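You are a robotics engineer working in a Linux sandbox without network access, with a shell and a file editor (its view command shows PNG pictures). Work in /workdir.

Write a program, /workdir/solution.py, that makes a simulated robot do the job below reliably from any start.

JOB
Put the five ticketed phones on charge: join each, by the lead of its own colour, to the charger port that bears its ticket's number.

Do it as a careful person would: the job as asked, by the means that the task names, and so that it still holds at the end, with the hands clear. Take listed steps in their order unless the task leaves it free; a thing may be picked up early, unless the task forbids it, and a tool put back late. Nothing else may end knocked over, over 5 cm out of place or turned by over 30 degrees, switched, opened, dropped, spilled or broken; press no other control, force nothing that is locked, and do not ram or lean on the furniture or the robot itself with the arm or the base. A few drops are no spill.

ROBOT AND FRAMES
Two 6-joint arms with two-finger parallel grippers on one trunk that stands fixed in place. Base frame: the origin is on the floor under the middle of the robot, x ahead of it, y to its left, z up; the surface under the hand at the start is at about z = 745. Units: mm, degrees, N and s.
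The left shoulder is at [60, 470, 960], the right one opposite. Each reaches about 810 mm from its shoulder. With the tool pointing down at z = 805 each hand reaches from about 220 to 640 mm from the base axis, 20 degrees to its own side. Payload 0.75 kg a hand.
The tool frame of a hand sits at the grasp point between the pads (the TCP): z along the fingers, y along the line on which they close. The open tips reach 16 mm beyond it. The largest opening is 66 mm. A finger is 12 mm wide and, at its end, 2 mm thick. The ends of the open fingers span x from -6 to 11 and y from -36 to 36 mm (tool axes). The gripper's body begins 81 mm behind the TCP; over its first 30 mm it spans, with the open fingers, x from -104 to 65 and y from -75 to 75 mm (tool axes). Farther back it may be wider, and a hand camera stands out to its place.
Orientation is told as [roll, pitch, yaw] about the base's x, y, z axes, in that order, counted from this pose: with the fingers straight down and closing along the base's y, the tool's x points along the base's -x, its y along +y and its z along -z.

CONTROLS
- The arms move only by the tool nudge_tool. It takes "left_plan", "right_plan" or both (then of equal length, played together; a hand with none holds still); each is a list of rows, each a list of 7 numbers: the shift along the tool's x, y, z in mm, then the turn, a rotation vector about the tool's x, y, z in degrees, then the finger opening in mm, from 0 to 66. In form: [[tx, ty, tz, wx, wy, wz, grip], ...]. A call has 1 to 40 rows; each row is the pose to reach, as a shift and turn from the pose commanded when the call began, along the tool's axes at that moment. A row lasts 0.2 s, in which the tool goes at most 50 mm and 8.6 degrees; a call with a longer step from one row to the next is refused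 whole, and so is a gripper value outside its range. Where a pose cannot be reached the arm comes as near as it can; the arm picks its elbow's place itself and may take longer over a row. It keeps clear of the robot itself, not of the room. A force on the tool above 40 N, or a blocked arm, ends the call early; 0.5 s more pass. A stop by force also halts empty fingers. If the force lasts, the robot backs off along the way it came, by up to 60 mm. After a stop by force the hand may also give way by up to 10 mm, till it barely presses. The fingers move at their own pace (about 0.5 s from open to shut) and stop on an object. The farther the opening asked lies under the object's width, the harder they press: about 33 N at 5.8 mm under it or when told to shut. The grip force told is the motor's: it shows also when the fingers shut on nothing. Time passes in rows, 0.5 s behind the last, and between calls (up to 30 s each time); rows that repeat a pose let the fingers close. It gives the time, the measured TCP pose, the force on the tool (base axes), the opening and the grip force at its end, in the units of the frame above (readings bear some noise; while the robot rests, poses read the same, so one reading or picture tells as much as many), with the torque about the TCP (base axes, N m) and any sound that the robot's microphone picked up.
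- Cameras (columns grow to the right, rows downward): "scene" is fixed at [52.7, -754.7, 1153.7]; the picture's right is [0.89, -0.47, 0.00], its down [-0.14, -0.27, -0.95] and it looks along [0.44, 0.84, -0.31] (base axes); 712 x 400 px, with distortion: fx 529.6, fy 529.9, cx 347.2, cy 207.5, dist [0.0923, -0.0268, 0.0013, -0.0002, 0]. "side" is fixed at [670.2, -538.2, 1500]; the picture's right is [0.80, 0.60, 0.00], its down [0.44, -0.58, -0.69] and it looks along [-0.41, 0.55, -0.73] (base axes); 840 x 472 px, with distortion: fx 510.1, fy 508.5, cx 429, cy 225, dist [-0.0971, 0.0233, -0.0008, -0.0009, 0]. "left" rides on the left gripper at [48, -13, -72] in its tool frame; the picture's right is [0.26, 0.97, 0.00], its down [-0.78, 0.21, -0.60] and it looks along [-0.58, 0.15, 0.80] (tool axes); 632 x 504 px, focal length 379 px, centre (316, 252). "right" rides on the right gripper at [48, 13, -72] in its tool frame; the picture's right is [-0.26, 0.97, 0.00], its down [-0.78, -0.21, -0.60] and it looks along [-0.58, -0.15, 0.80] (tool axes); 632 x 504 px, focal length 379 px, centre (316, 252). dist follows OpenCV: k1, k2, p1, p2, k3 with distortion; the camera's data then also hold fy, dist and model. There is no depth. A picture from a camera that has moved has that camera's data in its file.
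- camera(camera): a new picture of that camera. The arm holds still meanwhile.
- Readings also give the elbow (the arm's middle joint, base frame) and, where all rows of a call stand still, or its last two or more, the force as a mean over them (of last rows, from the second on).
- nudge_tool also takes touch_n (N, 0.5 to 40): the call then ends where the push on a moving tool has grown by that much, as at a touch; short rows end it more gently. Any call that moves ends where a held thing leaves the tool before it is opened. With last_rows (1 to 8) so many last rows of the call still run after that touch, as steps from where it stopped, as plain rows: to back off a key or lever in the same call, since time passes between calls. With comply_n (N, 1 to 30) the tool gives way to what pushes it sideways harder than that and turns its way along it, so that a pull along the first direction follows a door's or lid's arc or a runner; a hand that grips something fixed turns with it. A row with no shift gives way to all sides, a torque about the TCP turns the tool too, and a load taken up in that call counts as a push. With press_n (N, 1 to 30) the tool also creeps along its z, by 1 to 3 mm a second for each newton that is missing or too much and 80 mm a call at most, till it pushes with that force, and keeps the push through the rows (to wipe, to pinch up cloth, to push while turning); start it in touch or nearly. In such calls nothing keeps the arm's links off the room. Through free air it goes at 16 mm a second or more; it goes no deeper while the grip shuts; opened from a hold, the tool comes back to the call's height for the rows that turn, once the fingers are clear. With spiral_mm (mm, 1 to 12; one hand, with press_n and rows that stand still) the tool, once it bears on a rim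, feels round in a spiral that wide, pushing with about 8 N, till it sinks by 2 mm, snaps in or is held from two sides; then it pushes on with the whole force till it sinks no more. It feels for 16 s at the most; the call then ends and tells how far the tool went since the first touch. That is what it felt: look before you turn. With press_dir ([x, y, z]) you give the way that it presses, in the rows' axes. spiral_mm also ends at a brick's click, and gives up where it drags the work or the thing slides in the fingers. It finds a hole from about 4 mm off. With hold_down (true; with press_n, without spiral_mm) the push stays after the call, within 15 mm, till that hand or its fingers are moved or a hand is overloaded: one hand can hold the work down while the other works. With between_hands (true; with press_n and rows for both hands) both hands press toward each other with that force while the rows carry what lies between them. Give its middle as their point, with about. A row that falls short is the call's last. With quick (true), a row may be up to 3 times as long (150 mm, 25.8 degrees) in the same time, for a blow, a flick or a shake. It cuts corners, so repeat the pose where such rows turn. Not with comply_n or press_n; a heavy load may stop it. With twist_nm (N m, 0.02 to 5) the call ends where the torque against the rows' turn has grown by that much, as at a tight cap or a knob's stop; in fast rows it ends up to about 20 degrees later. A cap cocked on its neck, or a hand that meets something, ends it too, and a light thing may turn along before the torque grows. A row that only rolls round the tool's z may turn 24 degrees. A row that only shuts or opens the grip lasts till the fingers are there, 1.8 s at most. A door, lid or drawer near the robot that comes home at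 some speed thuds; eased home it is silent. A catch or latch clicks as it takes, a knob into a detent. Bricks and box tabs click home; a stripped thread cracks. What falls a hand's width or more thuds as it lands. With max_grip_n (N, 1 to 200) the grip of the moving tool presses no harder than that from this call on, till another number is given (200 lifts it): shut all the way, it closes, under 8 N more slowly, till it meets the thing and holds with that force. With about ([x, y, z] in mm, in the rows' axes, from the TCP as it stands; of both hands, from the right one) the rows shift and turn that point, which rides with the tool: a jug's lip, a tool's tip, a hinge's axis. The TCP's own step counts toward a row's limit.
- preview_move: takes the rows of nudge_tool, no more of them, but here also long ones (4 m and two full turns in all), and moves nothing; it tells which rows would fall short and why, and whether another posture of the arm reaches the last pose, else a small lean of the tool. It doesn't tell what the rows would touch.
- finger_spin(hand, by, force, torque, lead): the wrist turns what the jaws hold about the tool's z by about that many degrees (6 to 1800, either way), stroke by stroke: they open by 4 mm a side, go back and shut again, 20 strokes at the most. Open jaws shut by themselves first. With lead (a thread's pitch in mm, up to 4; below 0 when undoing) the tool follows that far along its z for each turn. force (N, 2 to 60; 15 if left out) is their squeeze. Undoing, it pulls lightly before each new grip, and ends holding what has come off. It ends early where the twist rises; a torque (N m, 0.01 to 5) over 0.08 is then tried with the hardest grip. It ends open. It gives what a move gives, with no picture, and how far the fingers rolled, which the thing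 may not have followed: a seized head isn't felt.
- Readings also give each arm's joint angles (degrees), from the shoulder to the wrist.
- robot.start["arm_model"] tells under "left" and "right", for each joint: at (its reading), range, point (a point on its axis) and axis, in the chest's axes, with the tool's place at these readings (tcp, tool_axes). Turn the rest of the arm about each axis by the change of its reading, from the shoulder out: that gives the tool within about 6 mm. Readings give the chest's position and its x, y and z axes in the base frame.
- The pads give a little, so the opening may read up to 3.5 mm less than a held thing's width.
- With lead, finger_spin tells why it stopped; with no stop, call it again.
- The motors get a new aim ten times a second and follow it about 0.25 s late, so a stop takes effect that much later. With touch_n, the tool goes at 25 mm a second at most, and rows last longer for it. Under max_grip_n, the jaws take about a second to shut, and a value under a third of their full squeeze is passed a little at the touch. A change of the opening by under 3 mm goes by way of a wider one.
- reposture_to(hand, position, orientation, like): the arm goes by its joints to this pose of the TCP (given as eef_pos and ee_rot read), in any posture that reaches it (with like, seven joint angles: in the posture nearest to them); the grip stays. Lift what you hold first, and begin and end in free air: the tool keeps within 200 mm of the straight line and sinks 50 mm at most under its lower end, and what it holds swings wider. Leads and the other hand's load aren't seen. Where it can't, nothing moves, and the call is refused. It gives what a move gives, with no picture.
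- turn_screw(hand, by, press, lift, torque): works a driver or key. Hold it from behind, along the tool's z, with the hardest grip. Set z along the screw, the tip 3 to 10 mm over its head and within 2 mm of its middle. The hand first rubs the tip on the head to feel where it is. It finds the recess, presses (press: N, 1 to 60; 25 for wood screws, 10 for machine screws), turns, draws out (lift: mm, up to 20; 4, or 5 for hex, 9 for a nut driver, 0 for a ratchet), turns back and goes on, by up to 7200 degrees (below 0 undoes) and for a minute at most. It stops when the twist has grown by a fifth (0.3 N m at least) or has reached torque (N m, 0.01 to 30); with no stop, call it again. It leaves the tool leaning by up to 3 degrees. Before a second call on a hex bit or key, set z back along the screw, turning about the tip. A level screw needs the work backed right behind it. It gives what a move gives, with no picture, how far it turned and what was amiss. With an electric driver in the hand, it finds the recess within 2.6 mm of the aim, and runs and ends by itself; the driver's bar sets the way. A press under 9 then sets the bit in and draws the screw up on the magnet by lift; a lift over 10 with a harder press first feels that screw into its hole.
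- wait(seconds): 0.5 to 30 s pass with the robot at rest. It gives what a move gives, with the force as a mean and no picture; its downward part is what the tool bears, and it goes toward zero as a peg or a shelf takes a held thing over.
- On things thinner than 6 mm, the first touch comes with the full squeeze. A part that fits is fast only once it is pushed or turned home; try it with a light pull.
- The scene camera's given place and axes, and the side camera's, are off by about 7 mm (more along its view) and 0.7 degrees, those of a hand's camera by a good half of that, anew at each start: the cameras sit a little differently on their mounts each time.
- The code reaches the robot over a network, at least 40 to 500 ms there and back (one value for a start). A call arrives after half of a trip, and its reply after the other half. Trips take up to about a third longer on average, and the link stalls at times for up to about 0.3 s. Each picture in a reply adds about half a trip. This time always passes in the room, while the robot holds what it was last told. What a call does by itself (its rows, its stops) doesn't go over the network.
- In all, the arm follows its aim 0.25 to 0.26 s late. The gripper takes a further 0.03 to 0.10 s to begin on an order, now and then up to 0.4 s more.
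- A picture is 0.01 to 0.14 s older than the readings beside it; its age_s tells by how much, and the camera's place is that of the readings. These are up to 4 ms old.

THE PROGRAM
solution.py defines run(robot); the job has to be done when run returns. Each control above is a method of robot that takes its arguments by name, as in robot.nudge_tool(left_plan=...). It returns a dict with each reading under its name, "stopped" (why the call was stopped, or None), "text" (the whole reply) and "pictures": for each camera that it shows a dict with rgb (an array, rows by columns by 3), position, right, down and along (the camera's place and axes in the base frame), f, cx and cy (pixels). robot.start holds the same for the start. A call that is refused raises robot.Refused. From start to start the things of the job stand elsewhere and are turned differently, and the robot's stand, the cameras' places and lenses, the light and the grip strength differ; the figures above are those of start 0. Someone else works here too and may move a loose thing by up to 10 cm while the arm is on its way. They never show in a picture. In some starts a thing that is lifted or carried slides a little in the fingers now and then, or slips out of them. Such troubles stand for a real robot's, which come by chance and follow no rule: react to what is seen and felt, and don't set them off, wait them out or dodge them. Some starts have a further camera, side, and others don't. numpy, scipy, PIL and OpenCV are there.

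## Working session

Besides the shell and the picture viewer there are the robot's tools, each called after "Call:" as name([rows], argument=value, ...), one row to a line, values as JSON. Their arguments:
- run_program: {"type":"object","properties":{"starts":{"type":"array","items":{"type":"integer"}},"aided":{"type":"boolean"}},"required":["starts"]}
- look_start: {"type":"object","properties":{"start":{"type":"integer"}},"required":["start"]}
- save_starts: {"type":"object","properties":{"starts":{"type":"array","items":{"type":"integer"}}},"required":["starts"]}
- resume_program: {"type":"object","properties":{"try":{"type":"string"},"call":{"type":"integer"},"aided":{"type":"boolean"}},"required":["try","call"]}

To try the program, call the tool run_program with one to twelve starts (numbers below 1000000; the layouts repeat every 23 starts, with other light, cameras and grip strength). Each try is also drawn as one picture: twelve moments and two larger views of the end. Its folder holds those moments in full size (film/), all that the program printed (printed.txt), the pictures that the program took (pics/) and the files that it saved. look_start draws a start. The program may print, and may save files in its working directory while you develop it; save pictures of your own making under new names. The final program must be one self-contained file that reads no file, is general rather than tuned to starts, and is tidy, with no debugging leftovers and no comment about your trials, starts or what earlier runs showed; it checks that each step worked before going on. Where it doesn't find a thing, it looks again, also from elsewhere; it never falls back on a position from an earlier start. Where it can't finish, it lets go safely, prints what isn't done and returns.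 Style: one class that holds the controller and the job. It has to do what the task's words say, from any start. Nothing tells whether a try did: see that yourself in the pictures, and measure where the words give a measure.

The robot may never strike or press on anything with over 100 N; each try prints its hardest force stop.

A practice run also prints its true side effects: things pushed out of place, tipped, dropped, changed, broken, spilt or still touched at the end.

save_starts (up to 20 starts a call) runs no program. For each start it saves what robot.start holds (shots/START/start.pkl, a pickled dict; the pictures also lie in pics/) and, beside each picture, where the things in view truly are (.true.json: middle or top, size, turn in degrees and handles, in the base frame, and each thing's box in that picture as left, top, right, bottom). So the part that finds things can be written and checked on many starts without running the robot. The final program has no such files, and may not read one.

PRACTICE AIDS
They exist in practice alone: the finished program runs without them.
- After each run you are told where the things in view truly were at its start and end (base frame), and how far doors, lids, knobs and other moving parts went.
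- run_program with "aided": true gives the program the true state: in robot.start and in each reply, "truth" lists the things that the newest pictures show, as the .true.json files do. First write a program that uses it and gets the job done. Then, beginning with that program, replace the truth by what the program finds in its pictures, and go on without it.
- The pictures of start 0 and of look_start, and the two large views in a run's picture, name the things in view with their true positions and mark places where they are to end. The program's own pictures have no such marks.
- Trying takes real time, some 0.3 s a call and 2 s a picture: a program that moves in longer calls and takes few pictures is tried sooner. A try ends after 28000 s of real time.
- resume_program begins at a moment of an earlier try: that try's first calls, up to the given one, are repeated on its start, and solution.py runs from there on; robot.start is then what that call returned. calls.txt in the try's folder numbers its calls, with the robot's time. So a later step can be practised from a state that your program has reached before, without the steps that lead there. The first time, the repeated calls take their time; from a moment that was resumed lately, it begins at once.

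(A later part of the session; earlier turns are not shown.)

Call:
run_program(starts=[108,111,119,120,130,131,134,135,143,144,146,157], aided=true)

```text
start 108: the program ran to its end; ended at 1323 s after 799 calls; force stops 0; side effects: none; picture: runs/035_start108/film.png
truly, at the start (base frame, mm): red lead middle [307.0, 34.0, 747.0]; large red plug middle [436.0, 34.0, 749.0], turned -102.0 degrees; small red plug middle [425.0, -17.0, 749.0], turned -102.0 degrees; yellow lead middle [324.0, -169.0, 748.0]; large yellow plug middle [444.0, -212.0, 749.0], turned -118.0 degrees; small yellow plug middle [420.0, -259.0, 749.0], turned -121.0 degrees; blue lead middle [348.0, 356.0, 747.0]; large blue plug middle [477.0, 366.0, 749.0], turned -98.0 degrees; small blue plug middle [470.0, 314.0, 749.0], turned -98.0 degrees; green lead middle [349.0, 155.0, 747.0]; large green plug middle [457.0, 227.0, 749.0], turned -68.0 degrees; small green plug middle [476.0, 179.0, 749.0], turned -68.0 degrees; purple lead middle [295.0, -83.0, 748.0]; large purple plug middle [431.0, -76.0, 749.0], turned -97.0 degrees; small purple plug middle [408.0, -127.0, 749.0], turned -93.0 degrees; green phone middle [600.0, -165.0, 785.0], turned -90.0 degrees
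truly, at the end (base frame, mm): red lead middle [439.0, 138.0, 765.0]; large red plug middle [516.0, 24.0, 784.0], turned -90.0 degrees; small red plug middle [517.0, 274.0, 785.0], turned -90.0 degrees; yellow lead middle [461.0, 74.0, 776.0]; large yellow plug middle [516.0, 117.0, 785.0], turned 91.0 degrees; small yellow plug middle [516.0, 184.0, 785.0], turned 91.0 degrees; blue lead middle [405.0, -66.0, 762.0]; large blue plug middle [516.0, -7.0, 785.0], turned 89.0 degrees; small blue plug middle [516.0, -74.0, 785.0], turned 90.0 degrees; green lead middle [426.0, -9.0, 764.0]; large green plug middle [516.0, 86.0, 784.0], turned -91.0 degrees; small green plug middle [516.0, -164.0, 785.0], turned 89.0 degrees; purple lead middle [468.0, -65.0, 781.0]; large purple plug middle [516.0, 55.0, 785.0], turned 91.0 degrees; small purple plug middle [516.0, -254.0, 785.0], turned 90.0 degrees; stained battery middle [390.0, -480.0, 761.0], turned -90.0 degrees
Setback with the small plug for bay 1: something else came up with it
Setback with the small plug for bay 1: the fingers came down on something
Setback with the small plug for bay 3: the left hand was stopped: stopped in row 7 (left hand): the held thing left the tool; the commanded pose is now the measured one

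start 111: the program ran to its end; ended at 1164 s after 742 calls; force stops 0; side effects: none; picture: runs/035_start111/film.png
truly, at the start (base frame, mm): red lead middle [332.0, 43.0, 749.0]; large red plug middle [459.0, 65.0, 749.0], turned -89.0 degrees; small red plug middle [458.0, 18.0, 749.0], turned -93.0 degrees; yellow lead middle [285.0, -248.0, 747.0]; large yellow plug middle [394.0, -179.0, 749.0], turned -69.0 degrees; small yellow plug middle [413.0, -227.0, 749.0], turned -69.0 degrees; blue lead middle [322.0, 264.0, 747.0]; large blue plug middle [426.0, 340.0, 749.0], turned -66.0 degrees; small blue plug middle [448.0, 293.0, 749.0], turned -66.0 degrees; green lead middle [337.0, 126.0, 748.0]; large green plug middle [445.0, 200.0, 749.0], turned -63.0 degrees; small green plug middle [463.0, 150.0, 749.0], turned -66.0 degrees; purple lead middle [318.0, -6.0, 748.0]; large purple plug middle [440.0, -39.0, 749.0], turned -117.0 degrees; small purple plug middle [420.0, -89.0, 749.0], turned -111.0 degrees; blue phone middle [600.0, -75.0, 785.0], turned -90.0 degrees
truly, at the end (base frame, mm): red lead middle [458.0, 110.0, 778.0]; large red plug middle [516.0, 24.0, 784.0], turned -91.0 degrees; small red plug middle [516.0, 273.0, 785.0], turned -84.0 degrees; yellow lead middle [402.0, 142.0, 768.0]; large yellow plug middle [516.0, 117.0, 785.0], turned 88.0 degrees; small yellow plug middle [516.0, 184.0, 785.0], turned 91.0 degrees; blue lead middle [405.0, -68.0, 767.0]; large blue plug middle [516.0, -7.0, 785.0], turned 88.0 degrees; small blue plug middle [516.0, -75.0, 785.0], turned 90.0 degrees; green lead middle [457.0, -6.0, 775.0]; large green plug middle [516.0, 86.0, 785.0], turned -89.0 degrees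; small green plug middle [517.0, -164.0, 785.0], turned 90.0 degrees; purple lead middle [465.0, -65.0, 781.0]; large purple plug middle [516.0, 54.0, 785.0], turned 91.0 degrees; small purple plug middle [516.0, -254.0, 785.0], turned -92.0 degrees; stained battery middle [390.0, -480.0, 761.0], turned -90.0 degrees

start 119: the program ran to its end; ended at 1123 s after 711 calls; force stops 1, the hardest at 40 N; side effects: none; picture: runs/035_start119/film.png
truly, at the start (base frame, mm): red lead middle [290.0, -80.0, 749.0]; large red plug middle [390.0, 10.0, 749.0], turned -64.0 degrees; small red plug middle [409.0, -47.0, 749.0], turned -54.0 degrees; yellow lead middle [324.0, -335.0, 747.0]; large yellow plug middle [444.0, -285.0, 749.0], turned -79.0 degrees; small yellow plug middle [453.0, -336.0, 749.0], turned -79.0 degrees; blue lead middle [295.0, 267.0, 748.0]; large blue plug middle [422.0, 253.0, 749.0], turned -104.0 degrees; small blue plug middle [409.0, 203.0, 749.0], turned -111.0 degrees; green lead middle [355.0, 180.0, 748.0]; large green plug middle [475.0, 159.0, 749.0], turned -115.0 degrees; small green plug middle [468.0, 107.0, 749.0], turned -107.0 degrees; purple lead middle [271.0, -103.0, 748.0]; large purple plug middle [400.0, -118.0, 750.0], turned -105.0 degrees; small purple plug middle [383.0, -165.0, 749.0], turned -106.0 degrees; green phone middle [600.0, -215.0, 785.0], turned -90.0 degrees
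truly, at the end (base frame, mm): red lead middle [457.0, 84.0, 764.0]; large red plug middle [516.0, -26.0, 785.0], turned -91.0 degrees; small red plug middle [516.0, 224.0, 785.0], turned 93.0 degrees; yellow lead middle [402.0, 95.0, 770.0]; large yellow plug middle [516.0, 67.0, 785.0], turned 89.0 degrees; small yellow plug middle [516.0, 134.0, 785.0], turned 91.0 degrees; blue lead middle [431.0, -99.0, 766.0]; large blue plug middle [516.0, -57.0, 785.0], turned 90.0 degrees; small blue plug middle [516.0, -124.0, 785.0], turned 90.0 degrees; green lead middle [452.0, -94.0, 771.0]; large green plug middle [516.0, 36.0, 785.0], turned 91.0 degrees; small green plug middle [516.0, -214.0, 785.0], turned 89.0 degrees; purple lead middle [454.0, -114.0, 761.0]; large purple plug middle [516.0, 5.0, 785.0], turned -92.0 degrees; small purple plug middle [516.0, -304.0, 784.0], turned -92.0 degrees; stained battery middle [390.0, -530.0, 761.0], turned -90.0 degrees
Setback with the small plug for bay 3: the left hand was stopped: stopped in row 4 (left hand): the force on the tool passed its limit at 40 N (the readings are from after the stop); the commanded pose is now the measured one
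Setback with the large plug for bay 2: the right hand was stopped: stopped in row 17 (right hand): the held thing left the tool; the commanded pose is now the measured one

start 120: the program ran to its end; ended at 1309 s after 778 calls; force stops 0; side effects: none; picture: runs/035_start120/film.png
truly, at the start (base frame, mm): red lead middle [311.0, -10.0, 747.0]; large red plug middle [435.0, 26.0, 749.0], turned -86.0 degrees; small red plug middle [438.0, -26.0, 749.0], turned -86.0 degrees; yellow lead middle [375.0, -360.0, 747.0]; large yellow plug middle [466.0, -267.0, 749.0], turned -56.0 degrees; small yellow plug middle [495.0, -310.0, 749.0], turned -56.0 degrees; blue lead middle [293.0, 298.0, 747.0]; large blue plug middle [421.0, 313.0, 749.0], turned -95.0 degrees; small blue plug middle [416.0, 261.0, 749.0], turned -95.0 degrees; green lead middle [355.0, 86.0, 747.0]; large green plug middle [481.0, 114.0, 749.0], turned -89.0 degrees; small green plug middle [481.0, 62.0, 749.0], turned -89.0 degrees; purple lead middle [358.0, -115.0, 747.0]; large purple plug middle [487.0, -121.0, 749.0], turned -105.0 degrees; small purple plug middle [474.0, -172.0, 749.0], turned -105.0 degrees; blue phone middle [600.0, -75.0, 785.0], turned -90.0 degrees
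truly, at the end (base frame, mm): red lead middle [429.0, 116.0, 760.0]; large red plug middle [516.0, 24.0, 785.0], turned -90.0 degrees; small red plug middle [516.0, 274.0, 785.0], turned 91.0 degrees; yellow lead middle [405.0, 136.0, 768.0]; large yellow plug middle [516.0, 117.0, 785.0], turned 90.0 degrees; small yellow plug middle [516.0, 184.0, 785.0], turned 91.0 degrees; blue lead middle [406.0, -69.0, 764.0]; large blue plug middle [516.0, -7.0, 785.0], turned 89.0 degrees; small blue plug middle [516.0, -74.0, 785.0], turned 90.0 degrees; green lead middle [426.0, -1.0, 767.0]; large green plug middle [516.0, 86.0, 785.0], turned -90.0 degrees; small green plug middle [515.0, -164.0, 784.0], turned -92.0 degrees; purple lead middle [424.0, -98.0, 762.0]; large purple plug middle [516.0, 55.0, 785.0], turned 91.0 degrees; small purple plug middle [516.0, -255.0, 785.0], turned -90.0 degrees; stained battery middle [390.0, -480.0, 761.0], turned -90.0 degrees

start 130: the program ran to its end; ended at 1974 s after 1100 calls; force stops 0; side effects: none; picture: runs/035_start130/film.png
truly, at the start (base frame, mm): red lead middle [311.0, 44.0, 747.0]; large red plug middle [410.0, 127.0, 749.0], turned -61.0 degrees; small red plug middle [433.0, 81.0, 749.0], turned -65.0 degrees; yellow lead middle [336.0, -78.0, 749.0]; large yellow plug middle [462.0, -110.0, 749.0], turned -121.0 degrees; small yellow plug middle [437.0, -157.0, 749.0], turned -111.0 degrees; blue lead middle [312.0, 369.0, 747.0]; large blue plug middle [439.0, 397.0, 749.0], turned -89.0 degrees; small blue plug middle [439.0, 345.0, 749.0], turned -89.0 degrees; green lead middle [296.0, 257.0, 747.0]; large green plug middle [425.0, 265.0, 749.0], turned -98.0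 degrees; small green plug middle [417.0, 214.0, 749.0], turned -98.0 degrees; purple lead middle [314.0, -65.0, 748.0]; large purple plug middle [422.0, 2.0, 749.0], turned -71.0 degrees; small purple plug middle [443.0, -44.0, 749.0], turned -75.0 degrees; green phone middle [600.0, -65.0, 785.0], turned -90.0 degrees
truly, at the end (base frame, mm): red lead middle [450.0, 229.0, 769.0]; large red plug middle [516.0, 124.0, 784.0], turned -92.0 degrees; small red plug middle [517.0, 374.0, 785.0], turned -90.0 degrees; yellow lead middle [454.0, 169.0, 778.0]; large yellow plug middle [516.0, 217.0, 785.0], turned 91.0 degrees; small yellow plug middle [516.0, 284.0, 785.0], turned -88.0 degrees; blue lead middle [393.0, 63.0, 768.0]; large blue plug middle [516.0, 93.0, 785.0], turned -90.0 degrees; small blue plug middle [516.0, 24.0, 785.0], turned -90.0 degrees; green lead middle [433.0, 49.0, 767.0]; large green plug middle [516.0, 186.0, 784.0], turned -90.0 degrees; small green plug middle [516.0, -65.0, 785.0], turned 91.0 degrees; purple lead middle [446.0, 26.0, 778.0]; large purple plug middle [516.0, 155.0, 785.0], turned -89.0 degrees; small purple plug middle [516.0, -154.0, 785.0], turned 88.0 degrees; stained battery middle [390.0, -380.0, 761.0], turned -90.0 degrees
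Setback with the large plug for bay 5: it is not held as it should be
Setback with the small plug for bay 1: the fingers came down on something
Setback with the small plug for bay 1: the fingers came down on something
Setback with the small plug for bay 1: the fingers came down on something
Setback with the small plug for bay 1: the fingers came down on something
Setback with the small plug for bay 1: the fingers came down on something
Setback with the small plug for bay 1: the fingers came down on something
Setback with the small plug for bay 1: the fingers came down on something
Setback with the small plug for bay 1: the fingers came down on something
Setback with the large plug for bay 1: the fingers did not close on it alone
Setback with the large plug for bay 1: something else came up with it
Setback with the small plug for bay 3: it did not go into its hole

start 131: the program ran to its end; ended at 1163 s after 752 calls; force stops 0; side effects: none; picture: runs/035_start131/film.png
truly, at the start (base frame, mm): red lead middle [307.0, 34.0, 747.0]; large red plug middle [436.0, 34.0, 749.0], turned -102.0 degrees; small red plug middle [425.0, -17.0, 749.0], turned -102.0 degrees; yellow lead middle [324.0, -169.0, 748.0]; large yellow plug middle [444.0, -212.0, 749.0], turned -118.0 degrees; small yellow plug middle [420.0, -259.0, 749.0], turned -121.0 degrees; blue lead middle [348.0, 356.0, 747.0]; large blue plug middle [477.0, 366.0, 749.0], turned -98.0 degrees; small blue plug middle [470.0, 314.0, 749.0], turned -98.0 degrees; green lead middle [349.0, 155.0, 747.0]; large green plug middle [457.0, 227.0, 749.0], turned -68.0 degrees; small green plug middle [476.0, 179.0, 749.0], turned -68.0 degrees; purple lead middle [295.0, -83.0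, 748.0]; large purple plug middle [431.0, -76.0, 749.0], turned -97.0 degrees; small purple plug middle [408.0, -127.0, 749.0], turned -93.0 degrees; green phone middle [600.0, -165.0, 785.0], turned -90.0 degrees
truly, at the end (base frame, mm): red lead middle [439.0, 139.0, 765.0]; large red plug middle [516.0, 24.0, 784.0], turned -91.0 degrees; small red plug middle [517.0, 274.0, 785.0], turned -90.0 degrees; yellow lead middle [467.0, 77.0, 768.0]; large yellow plug middle [516.0, 117.0, 785.0], turned 91.0 degrees; small yellow plug middle [516.0, 184.0, 785.0], turned 91.0 degrees; blue lead middle [407.0, -70.0, 763.0]; large blue plug middle [516.0, -6.0, 785.0], turned 88.0 degrees; small blue plug middle [516.0, -74.0, 785.0], turned 89.0 degrees; green lead middle [427.0, -9.0, 765.0]; large green plug middle [516.0, 86.0, 785.0], turned -91.0 degrees; small green plug middle [516.0, -164.0, 785.0], turned 89.0 degrees; purple lead middle [474.0, -70.0, 771.0]; large purple plug middle [516.0, 54.0, 785.0], turned 92.0 degrees; small purple plug middle [516.0, -254.0, 785.0], turned 90.0 degrees; stained battery middle [390.0, -480.0, 761.0], turned -90.0 degrees

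start 134: the program ran to its end; ended at 2303 s after 1280 calls; force stops 0; side effects: none; picture: runs/035_start134/film.png
truly, at the start (base frame, mm): red lead middle [332.0, 43.0, 749.0]; large red plug middle [459.0, 65.0, 749.0], turned -89.0 degrees; small red plug middle [458.0, 18.0, 749.0], turned -93.0 degrees; yellow lead middle [285.0, -248.0, 747.0]; large yellow plug middle [394.0, -179.0, 749.0], turned -69.0 degrees; small yellow plug middle [413.0, -227.0, 749.0], turned -69.0 degrees; blue lead middle [322.0, 264.0, 747.0]; large blue plug middle [426.0, 340.0, 749.0], turned -66.0 degrees; small blue plug middle [448.0, 293.0, 749.0], turned -66.0 degrees; green lead middle [337.0, 126.0, 748.0]; large green plug middle [445.0, 200.0, 749.0], turned -63.0 degrees; small green plug middle [463.0, 150.0, 749.0], turned -66.0 degrees; purple lead middle [318.0, -6.0, 748.0]; large purple plug middle [440.0, -39.0, 749.0], turned -117.0 degrees; small purple plug middle [420.0, -89.0, 749.0], turned -111.0 degrees; green phone middle [600.0, -165.0, 785.0], turned -90.0 degrees
truly, at the end (base frame, mm): red lead middle [447.0, 27.0, 766.0]; large red plug middle [516.0, 24.0, 785.0], turned -88.0 degrees; small red plug middle [454.0, 173.0, 753.0], turned -51.0 degrees; yellow lead middle [404.0, 162.0, 761.0]; large yellow plug middle [516.0, 118.0, 785.0], turned 87.0 degrees; small yellow plug middle [515.0, 182.0, 784.0], turned 99.0 degrees; blue lead middle [322.0, 264.0, 747.0]; large blue plug middle [426.0, 340.0, 749.0], turned -66.0 degrees; small blue plug middle [448.0, 293.0, 749.0], turned -66.0 degrees; green lead middle [471.0, -39.0, 764.0]; large green plug middle [516.0, 86.0, 785.0], turned -88.0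 degrees; small green plug middle [514.0, -163.0, 784.0], turned 84.0 degrees; purple lead middle [437.0, -141.0, 759.0]; large purple plug middle [424.0, -122.0, 749.0], turned -56.0 degrees; small purple plug middle [477.0, -260.0, 752.0], turned -14.0 degrees; red phone middle [600.0, 275.0, 785.0], turned -90.0 degrees
Setback with the large plug for bay 1: the fingers came down on something
Setback with the small plug for bay 5: the fingers did not close on it alone
Setback with the small plug for bay 5: the fingers did not close on it alone
Setback with the small plug for bay 1: it is not held as it should be

start 135: the program ran to its end; ended at 1255 s after 797 calls; force stops 0; side effects: none; picture: runs/035_start135/film.png
truly, at the start (base frame, mm): red lead middle [325.0, 12.0, 747.0]; large red plug middle [452.0, 5.0, 750.0], turned -105.0 degrees; small red plug middle [443.0, -47.0, 749.0], turned -102.0 degrees; yellow lead middle [283.0, -288.0, 747.0]; large yellow plug middle [411.0, -265.0, 749.0], turned -91.0 degrees; small yellow plug middle [409.0, -317.0, 749.0], turned -91.0 degrees; blue lead middle [271.0, 152.0, 747.0]; large blue plug middle [363.0, 243.0, 749.0], turned -57.0 degrees; small blue plug middle [391.0, 200.0, 749.0], turned -57.0 degrees; green lead middle [350.0, 20.0, 749.0]; large green plug middle [459.0, 92.0, 749.0], turned -68.0 degrees; small green plug middle [475.0, 43.0, 749.0], turned -71.0 degrees; purple lead middle [357.0, -111.0, 747.0]; large purple plug middle [486.0, -119.0, 749.0], turned -105.0 degrees; small purple plug middle [473.0, -169.0, 749.0], turned -105.0 degrees; yellow phone middle [600.0, 135.0, 785.0], turned -90.0 degrees
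truly, at the end (base frame, mm): red lead middle [448.0, 77.0, 764.0]; large red plug middle [516.0, -26.0, 785.0], turned -90.0 degrees; small red plug middle [517.0, 225.0, 785.0], turned 90.0 degrees; yellow lead middle [404.0, 90.0, 772.0]; large yellow plug middle [516.0, 67.0, 785.0], turned 89.0 degrees; small yellow plug middle [517.0, 134.0, 785.0], turned 90.0 degrees; blue lead middle [400.0, -104.0, 766.0]; large blue plug middle [516.0, -57.0, 785.0], turned 89.0 degrees; small blue plug middle [516.0, -124.0, 785.0], turned 90.0 degrees; green lead middle [432.0, -56.0, 768.0]; large green plug middle [516.0, 36.0, 785.0], turned -90.0 degrees; small green plug middle [516.0, -214.0, 785.0], turned -91.0 degrees; purple lead middle [424.0, -152.0, 765.0]; large purple plug middle [516.0, 5.0, 785.0], turned 90.0 degrees; small purple plug middle [517.0, -305.0, 785.0], turned -90.0 degrees; stained battery middle [390.0, -530.0, 761.0], turned -90.0 degrees
Setback with the small plug for bay 5: the fingers did not close on it alone
Setback with the small plug for bay 5: the right hand was stopped: stopped in row 9 (right hand): the held thing left the tool; the commanded pose is now the measured one

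start 143: the program ran to its end; ended at 1228 s after 828 calls; force stops 0; side effects: none; picture: runs/035_start143/film.png
truly, at the start (base frame, mm): red lead middle [311.0, -10.0, 747.0]; large red plug middle [435.0, 26.0, 749.0], turned -86.0 degrees; small red plug middle [438.0, -26.0, 749.0], turned -86.0 degrees; yellow lead middle [375.0, -360.0, 747.0]; large yellow plug middle [466.0, -267.0, 749.0], turned -56.0 degrees; small yellow plug middle [495.0, -310.0, 749.0], turned -56.0 degrees; blue lead middle [293.0, 298.0, 747.0]; large blue plug middle [421.0, 313.0, 749.0], turned -95.0 degrees; small blue plug middle [416.0, 261.0, 749.0], turned -95.0 degrees; green lead middle [355.0, 86.0, 747.0]; large green plug middle [481.0, 114.0, 749.0], turned -89.0 degrees; small green plug middle [481.0, 62.0, 749.0], turned -89.0 degrees; purple lead middle [358.0, -115.0, 747.0]; large purple plug middle [487.0, -121.0, 749.0], turned -105.0 degrees; small purple plug middle [474.0, -172.0, 749.0], turned -105.0 degrees; blue phone middle [600.0, -75.0, 785.0], turned -90.0 degrees
truly, at the end (base frame, mm): red lead middle [448.0, 110.0, 775.0]; large red plug middle [516.0, 24.0, 785.0], turned -90.0 degrees; small red plug middle [517.0, 274.0, 785.0], turned -90.0 degrees; yellow lead middle [404.0, 141.0, 768.0]; large yellow plug middle [516.0, 117.0, 785.0], turned 89.0 degrees; small yellow plug middle [516.0, 186.0, 785.0], turned 90.0 degrees; blue lead middle [404.0, -62.0, 764.0]; large blue plug middle [516.0, -6.0, 785.0], turned 88.0 degrees; small blue plug middle [516.0, -74.0, 785.0], turned 89.0 degrees; green lead middle [407.0, -33.0, 762.0]; large green plug middle [516.0, 86.0, 785.0], turned -89.0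 degrees; small green plug middle [516.0, -164.0, 784.0], turned -92.0 degrees; purple lead middle [421.0, -105.0, 764.0]; large purple plug middle [516.0, 55.0, 785.0], turned -90.0 degrees; small purple plug middle [516.0, -254.0, 785.0], turned -91.0 degrees; stained battery middle [390.0, -480.0, 761.0], turned -90.0 degrees

start 144: the program ran to its end; ended at 1428 s after 819 calls; force stops 0; side effects: none; picture: runs/035_start144/film.png
truly, at the start (base frame, mm): red lead middle [352.0, 51.0, 748.0]; large red plug middle [479.0, 75.0, 749.0], turned -89.0 degrees; small red plug middle [477.0, 23.0, 749.0], turned -90.0 degrees; yellow lead middle [354.0, -228.0, 748.0]; large yellow plug middle [476.0, -267.0, 749.0], turned -121.0 degrees; small yellow plug middle [453.0, -313.0, 749.0], turned -121.0 degrees; blue lead middle [355.0, 385.0, 747.0]; large blue plug middle [477.0, 343.0, 749.0], turned -120.0 degrees; small blue plug middle [451.0, 299.0, 749.0], turned -120.0 degrees; green lead middle [277.0, 84.0, 748.0]; large green plug middle [379.0, 164.0, 749.0], turned -64.0 degrees; small green plug middle [401.0, 116.0, 749.0], turned -63.0 degrees; purple lead middle [315.0, -135.0, 748.0]; large purple plug middle [452.0, -121.0, 749.0], turned -95.0 degrees; small purple plug middle [428.0, -168.0, 749.0], turned -93.0 degrees; blue phone middle [600.0, -75.0, 785.0], turned -90.0 degrees
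truly, at the end (base frame, mm): red lead middle [453.0, 161.0, 769.0]; large red plug middle [516.0, 24.0, 785.0], turned -90.0 degrees; small red plug middle [516.0, 275.0, 785.0], turned -90.0 degrees; yellow lead middle [405.0, 144.0, 766.0]; large yellow plug middle [516.0, 117.0, 785.0], turned 90.0 degrees; small yellow plug middle [516.0, 184.0, 785.0], turned 91.0 degrees; blue lead middle [393.0, -33.0, 769.0]; large blue plug middle [516.0, -7.0, 785.0], turned -90.0 degrees; small blue plug middle [516.0, -75.0, 785.0], turned 90.0 degrees; green lead middle [407.0, -41.0, 763.0]; large green plug middle [516.0, 86.0, 785.0], turned -89.0 degrees; small green plug middle [516.0, -164.0, 785.0], turned -90.0 degrees; purple lead middle [430.0, -100.0, 757.0]; large purple plug middle [516.0, 54.0, 785.0], turned 92.0 degrees; small purple plug middle [515.0, -254.0, 784.0], turned -93.0 degrees; stained battery middle [390.0, -480.0, 761.0], turned -90.0 degrees
Setback with the large plug for bay 5: the fingers did not close on it alone
Setback with the large plug for bay 5: the fingers did not close on it alone

start 146: the program ran to its end; ended at 1144 s after 762 calls; force stops 0; side effects: none; picture: runs/035_start146/film.png
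truly, at the start (base frame, mm): red lead middle [348.0, 31.0, 748.0]; large red plug middle [468.0, 78.0, 749.0], turned -80.0 degrees; small red plug middle [477.0, 27.0, 749.0], turned -80.0 degrees; yellow lead middle [288.0, -316.0, 747.0]; large yellow plug middle [373.0, -219.0, 749.0], turned -53.0 degrees; small yellow plug middle [405.0, -260.0, 749.0], turned -53.0 degrees; blue lead middle [345.0, 220.0, 747.0]; large blue plug middle [442.0, 305.0, 749.0], turned -60.0 degrees; small blue plug middle [468.0, 260.0, 749.0], turned -60.0 degrees; green lead middle [272.0, 59.0, 748.0]; large green plug middle [378.0, 134.0, 749.0], turned -67.0 degrees; small green plug middle [397.0, 84.0, 749.0], turned -65.0 degrees; purple lead middle [277.0, -156.0, 747.0]; large purple plug middle [378.0, -75.0, 749.0], turned -63.0 degrees; small purple plug middle [401.0, -121.0, 749.0], turned -63.0 degrees; yellow phone middle [600.0, 185.0, 785.0], turned -90.0 degrees
truly, at the end (base frame, mm): red lead middle [445.0, 131.0, 770.0]; large red plug middle [517.0, 24.0, 785.0], turned -90.0 degrees; small red plug middle [516.0, 274.0, 785.0], turned -89.0 degrees; yellow lead middle [405.0, 133.0, 770.0]; large yellow plug middle [516.0, 117.0, 785.0], turned 89.0 degrees; small yellow plug middle [517.0, 184.0, 785.0], turned 90.0 degrees; blue lead middle [395.0, -59.0, 778.0]; large blue plug middle [516.0, -7.0, 784.0], turned 89.0 degrees; small blue plug middle [516.0, -75.0, 785.0], turned -90.0 degrees; green lead middle [411.0, -24.0, 761.0]; large green plug middle [516.0, 86.0, 785.0], turned -90.0 degrees; small green plug middle [516.0, -164.0, 785.0], turned -91.0 degrees; purple lead middle [439.0, -100.0, 773.0]; large purple plug middle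 [516.0, 55.0, 785.0], turned 91.0 degrees; small purple plug middle [516.0, -254.0, 785.0], turned 90.0 degrees; stained battery middle [390.0, -480.0, 761.0], turned -90.0 degrees
Setback with the large plug for bay 3: the left hand was stopped: stopped in row 9 (left hand): the held thing left the tool; the commanded pose is now the measured one

start 157: the program ran to its end; ended at 1196 s after 736 calls; force stops 0; side effects: none; picture: runs/035_start157/film.png
truly, at the start (base frame, mm): red lead middle [332.0, 43.0, 749.0]; large red plug middle [459.0, 65.0, 749.0], turned -89.0 degrees; small red plug middle [458.0, 18.0, 749.0], turned -93.0 degrees; yellow lead middle [285.0, -248.0, 747.0]; large yellow plug middle [394.0, -179.0, 749.0], turned -69.0 degrees; small yellow plug middle [413.0, -227.0, 749.0], turned -69.0 degrees; blue lead middle [322.0, 264.0, 747.0]; large blue plug middle [426.0, 340.0, 749.0], turned -66.0 degrees; small blue plug middle [448.0, 293.0, 749.0], turned -66.0 degrees; green lead middle [337.0, 126.0, 748.0]; large green plug middle [445.0, 200.0, 749.0], turned -63.0 degrees; small green plug middle [463.0, 150.0, 749.0], turned -66.0 degrees; purple lead middle [318.0, -6.0, 748.0]; large purple plug middle [440.0, -39.0, 749.0], turned -117.0 degrees; small purple plug middle [420.0, -89.0, 749.0], turned -111.0 degrees; blue phone middle [600.0, -75.0, 785.0], turned -90.0 degrees
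truly, at the end (base frame, mm): red lead middle [454.0, 116.0, 777.0]; large red plug middle [516.0, 24.0, 784.0], turned -90.0 degrees; small red plug middle [516.0, 273.0, 785.0], turned -86.0 degrees; yellow lead middle [400.0, 147.0, 772.0]; large yellow plug middle [516.0, 117.0, 785.0], turned 88.0 degrees; small yellow plug middle [516.0, 185.0, 785.0], turned 91.0 degrees; blue lead middle [406.0, -68.0, 762.0]; large blue plug middle [516.0, -7.0, 785.0], turned 89.0 degrees; small blue plug middle [516.0, -75.0, 785.0], turned 90.0 degrees; green lead middle [464.0, -1.0, 778.0]; large green plug middle [516.0, 86.0, 785.0], turned -90.0 degrees; small green plug middle [516.0, -164.0, 785.0], turned 89.0 degrees; purple lead middle [459.0, -60.0, 776.0]; large purple plug middle [516.0, 55.0, 785.0], turned 91.0 degrees; small purple plug middle [516.0, -254.0, 785.0], turned -92.0 degrees; stained battery middle [390.0, -480.0, 761.0], turned -90.0 degrees
Setback with the small plug for bay 5: the fingers did not close on it alone
```

```bash
cd /workdir && wc -l src/*.py && python s1.py 035 | head -150
```

```text
   483 src/a_head.py
   287 src/b_arm.py
   156 src/c_sight.py
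   267 src/d_things.py
   715 src/e_job.py
  1908 total
== runs/035_start108
CROSS ['yellow/purple 96:82']
37 t61 small green [-41,127,4][0,0,22] <l passed 0.6> P SNAP
92 t160 large green [-77,139,4][1,-4,72] <l direct 0.1> SNAP
136 t226 large red [-81,-23,5][1,3,-11] <l laid 8.3 CABLE>
157 t260 PHONES
160 t268 large red [-104,29,5][0,1,-6] <l direct 0.1> SNAP
207 t335 small red [-91,-74,4][0,1,-11] <l direct 0.1> SNAP
251 t408 large yellow [-74,-271,4][1,1,-27] <r passed 0.0> P SNAP
310 t507 small yellow [-118,-276,3][1,-1,-74] <r passed 0.0> P SNAP
370 t608 small purple [-91,-138,4][0,3,-41] <r direct 7.8> !something else came up with it')
401 t668 PHONES
408 t681 small purple [-132,-81,8][91,0,-87] <l passed 7.3> !the fingers came down on something')
428 t726 PHONES
435 t738 small purple [-130,-82,6][90,2,-86] <r laid 3.8> nomeet
465 t800 PHONES
472 t813 small purple [-117,-192,3][0,2,-77] <r direct 0.8> SNAP
514 t876 large purple [-160,-134,5][0,-1,-102] <l direct 0.1> SNAP
562 t950 small blue [-46,258,4][0,1,-7] <l passed 0.0> P !the left hand was stopped: stopped in row 7 
580 t982 PHONES
589 t997 small blue [-56,254,3][1,1,-7] <l passed 0.9> P SNAP
647 t1090 large blue [-109,197,3][-1,-1,68] <l passed 0.0> P SNAP
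709 t1194 INSPECT []
740 t1237 TOUCHUP small red f
766 t1272 INSPECT []
== runs/035_start111
CROSS ['red/purple 72:29', 'red/green 10:76', 'red/yellow 0:1']
37 t58 small green [-54,99,4][0,3,23] <l passed 0.0> P SNAP
92 t151 large green [-87,126,4][0,-1,73] <l direct 0.1> SNAP
141 t220 large red [-89,-30,5][1,1,91] <l laid 0.0> nomeet
160 t254 PHONES
163 t262 large red [-121,64,5][0,4,97] <l direct 0.4> SNAP
215 t337 small red [-47,-40,4][0,1,63] <r laid 0.4> nomeet
243 t395 PHONES
245 t399 small red [-178,29,4][0,0,95] <l direct 0.3> SNAP
286 t462 large yellow [-122,-231,3][0,1,21] <r passed 0.0> P SNAP
343 t552 small yellow [-111,-277,3][0,0,-67] <r passed 0.0> P SNAP
400 t645 large purple [-62,-57,8][0,-3,-70] <r passed 20.7> P SNAP
472 t770 small purple [-100,-143,2][1,-2,-62] <r direct 0.3> f SNAP
532 t850 small blue [-69,242,4][0,2,24] <l passed 0.0> P SNAP
587 t938 large blue [-135,194,3][-1,-3,59] <l passed 0.0> P SNAP
650 t1038 INSPECT []
681 t1080 TOUCHUP small green f
710 t1119 INSPECT []
== runs/035_start119
CROSS ['blue/green 32:8', 'red/purple 206:55']
37 t56 large red [-126,8,3][0,0,26] <r direct 0.1> SNAP
83 t122 small red [-107,-48,3][0,-1,41] <r passed 0.6> P SNAP
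140 t212 large purple [-118,-95,5][0,-1,-97] <l direct 0.1> SNAP
182 t278 small purple [-145,-126,3][0,-2,-87] <r direct 0.1> SNAP
222 t338 small blue [-108,195,4][0,0,-20] <l passed 5.5> !the left hand was stopped: stopped in row 4 
244 t381 PHONES
249 t389 small blue [-137,159,3][2,-1,-34] <l passed 0.2> P SNAP
306 t474 large blue [-103,247,3][-1,-2,63] <l passed 0.0> P SNAP
366 t568 small green [-76,89,6][-1,-3,38] <l passed 0.3> P SNAP
426 t663 large green [-152,-160,6][0,9,130] <r laid 0.6> nomeet !the right hand was stopped: stopped in row 1
467 t742 PHONES
476 t756 large green [-118,-51,4][-1,19,42] <r passed 1.1> nomeet
503 t811 PHONES
512 t826 large green [-136,11,4][0,-4,54] <l direct 0.9> SNAP
559 t886 large yellow [-73,-288,4][-1,2,11] <r passed 0.0> P SNAP
615 t975 small yellow [-118,-246,3][0,16,-61] <r passed 0.0> P SNAP
678 t1074 INSPECT []
== runs/035_start120
CROSS []
37 t64 large red [-82,-28,5][0,1,4] <l direct 0.1> SNAP
84 t137 small red [-78,-80,4][0,1,4] <l direct 0.1> SNAP
123 t209 small green [-35,7,4][0,1,1] <l laid 0.9> nomeet
146 t260 PHONES
148 t264 small green [-81,-96,3][1,-1,-37] <r direct 9.6> POP SNAP
198 t339 INSPECT ['large purple', 'small purple', 'large green', 'large blue', 'small blue', 'large yellow', 'small yellow', 'large red', 'small red']
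213 t364 large red [0,-33,37][0,-2,16] <l direct 3.8> POP SNAP
268 t441 INSPECT ['large purple', 'small purple', 'large green', 'large blue', 'small blue', 'large yellow', 'small yellow', 'small red']
276 t462 small red [-64,-149,3][0,1,-69] <l direct 0.1> SNAP
326 t547 large green [-67,174,4][0,-1,108] <l direct 2.8> SNAP
376 t622 large yellow [-52,-317,4][0,0,34] <r passed 0.0> P SNAP
434 t725 small yellow [-88,-298,2][1,-1,-62] <r passed 0.0> P SNAP
494 t832 small purple [-42,-229,4][0,0,-14] <r direct 0.1> SNAP
535 t896 large purple [-28,-176,5][0,-4,1] <r laid 7.8 CABLE>
556 t931 PHONES
565 t947 large purple [-105,-127,5][0,-4,40] <r passed 0.6> P SNAP
623 t1048 small blue [-100,206,4][0,0,-5] <l passed 0.0> P SNAP
684 t1150 large blue [-132,186,4][0,-2,66] <l passed 0.1> P SNAP
746 t1258 INSPECT []
== runs/035_start130
CROSS ['yellow/purple 161:309', 'red/yellow 0:3']
37 t65 small green [-99,57,4][0,0,-8] <l passed 0.0> P f SNAP
127 t208 large green [-102,100,4][0,-1,69] <l direct 0.1> SNAP
173 t280 large red [-107,-23,4][-1,2,30] <l direct 1.5> !it is not held as it should be')
196 t325 PHONES
198 t329 large red [-64,-8,5][0,2,21] <l direct 0.1> SNAP
241 t396 small red [-83,-71,4][0,3,25] <l direct 0.6> SNAP
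282 t458 large yellow [-56,-269,5][1,2,-31] <r passed 0.0> P SNAP
340 t558 small yellow [-102,-283,4][0,-3,-71] <l direct 0.1> SNAP
380 t629 small purple [-113,-131,7][0,-6,-87] <l passed 23.1> !the fingers came down on something')
402 t680 PHONES
409 t694 small purple [-108,-131,5][0,3,-79] <l passed 8.7> !the fingers came down on something')
429 t744 PHONES
436 t759 small purple [-106,-131,8][0,-3,-79] <l passed 8.5> !the fingers came down on something')
456 t810 PHONES
463 t824 small purple [-114,-132,3][1,6,-83] <l passed 4.3> !the fingers came down on something')
482 t872 PHONES
489 t887 small purple [-115,-132,6][0,-10,-89] <r laid 2.5> !the fingers came down on something')
511 t946 PHONES
518 t961 small purple [-114,-132,4][1,0,-86] <l laid 4.2> !the fingers came down on something')
543 t1028 PHONES
550 t1043 small purple [-115,-132,5][0,-4,-88] <r laid 2.6> !the fingers came down on something')
570 t1098 PHONES
577 t1113 small purple [-115,-132,5][1,-3,-88] <r laid 1.8> !the fingers came down on something')
592 t1153 PHONES
599 t1167 large purple [-81,-145,4][0,1,-55] <l laid 22.4 CABLE> !the fingers did not close on it alone')
620 t1209 PHONES
627 t1224 large purple [-75,-143,7][-1,-7,-58] <l direct 19.8> !something else came up with it')
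653 t1274 PHONES
660 t1289 large purple [-78,-138,5][0,-3,-58] <l direct 14.3> SNAP
717 t1373 small blue [-77,190,3][0,1,1] <l direct 0.1> f f f f f f !it did not go into its hole')
852 t1549 PHONES
859 t1564 small blue [-42,-85,4][0,1,-14] <l direct 0.3> SNAP
903 t1626 large blue [-89,214,4][0,-2,66] <l direct 0.1> SNAP
946 t1691 small purple [-121,-112,3][0,3,-99] <l laid 14.9 CABLE>
973 t1751 PHONES
983 t1776 small purple [-166,-145,4][0,-1,-96] <r laid 3.2> nomeet
1009 t1833 PHONES
1018 t1852 small purple [-109,-248,4][0,-3,-88] <r direct 1.8> SNAP
1068 t1928 INSPECT []
== runs/035_start131
CROSS ['yellow/purple 110:84']
37 t57 small green [-40,127,4][0,0,22] <l passed 0.6> P SNAP
93 t151 large green [-78,136,4][1,-2,71] <l direct 0.1> SNAP
144 t220 large red [-81,-23,5][1,2,-11] <l laid 8.3 CABLE>
165 t253 PHONES
168 t261 large red [-105,37,5][0,1,2] <l direct 0.1> SNAP
218 t326 small red [-91,-74,4][0,2,-10] <l direct 0.1> SNAP
257 t390 large yellow [-73,-271,4][0,3,-27] <r passed 0.0> P SNAP
318 t483 small yellow [-118,-278,3][1,-2,-74] <r passed 0.0> P SNAP
374 t573 small purple [-111,-114,21][0,-25,-84] <r laid 21.9> nomeet
439 t711 PHONES
446 t724 small purple [-98,-184,2][1,1,-66] <r direct 0.1> SNAP
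486 t781 large purple [-171,-122,5][-1,3,-116] <l direct 0.1> SNAP
533 t849 small blue [-46,258,4][0,2,-7] <l passed 0.0> P SNAP
595 t941 large blue [-110,190,3][-1,-1,70] <l passed 0.0> P SNAP
659 t1041 INSPECT []
690 t1081 TOUCHUP small red f
719 t1116 INSPECT []
== runs/035_start134
CROSS ['yellow/green 3:0', 'red/purple 56:30', 'red/green 8:42', 'red/yellow 0:2']
37 t66 small green [-54,99,4][0,1,24] <l passed 0.0> P SNAP
94 t172 large green [-86,127,4][0,-2,73] <l direct 0.1> SNAP
140 t246 large red [-91,-29,5][0,2,93] <l laid 0.0> nomeet
159 t284 PHONES
```

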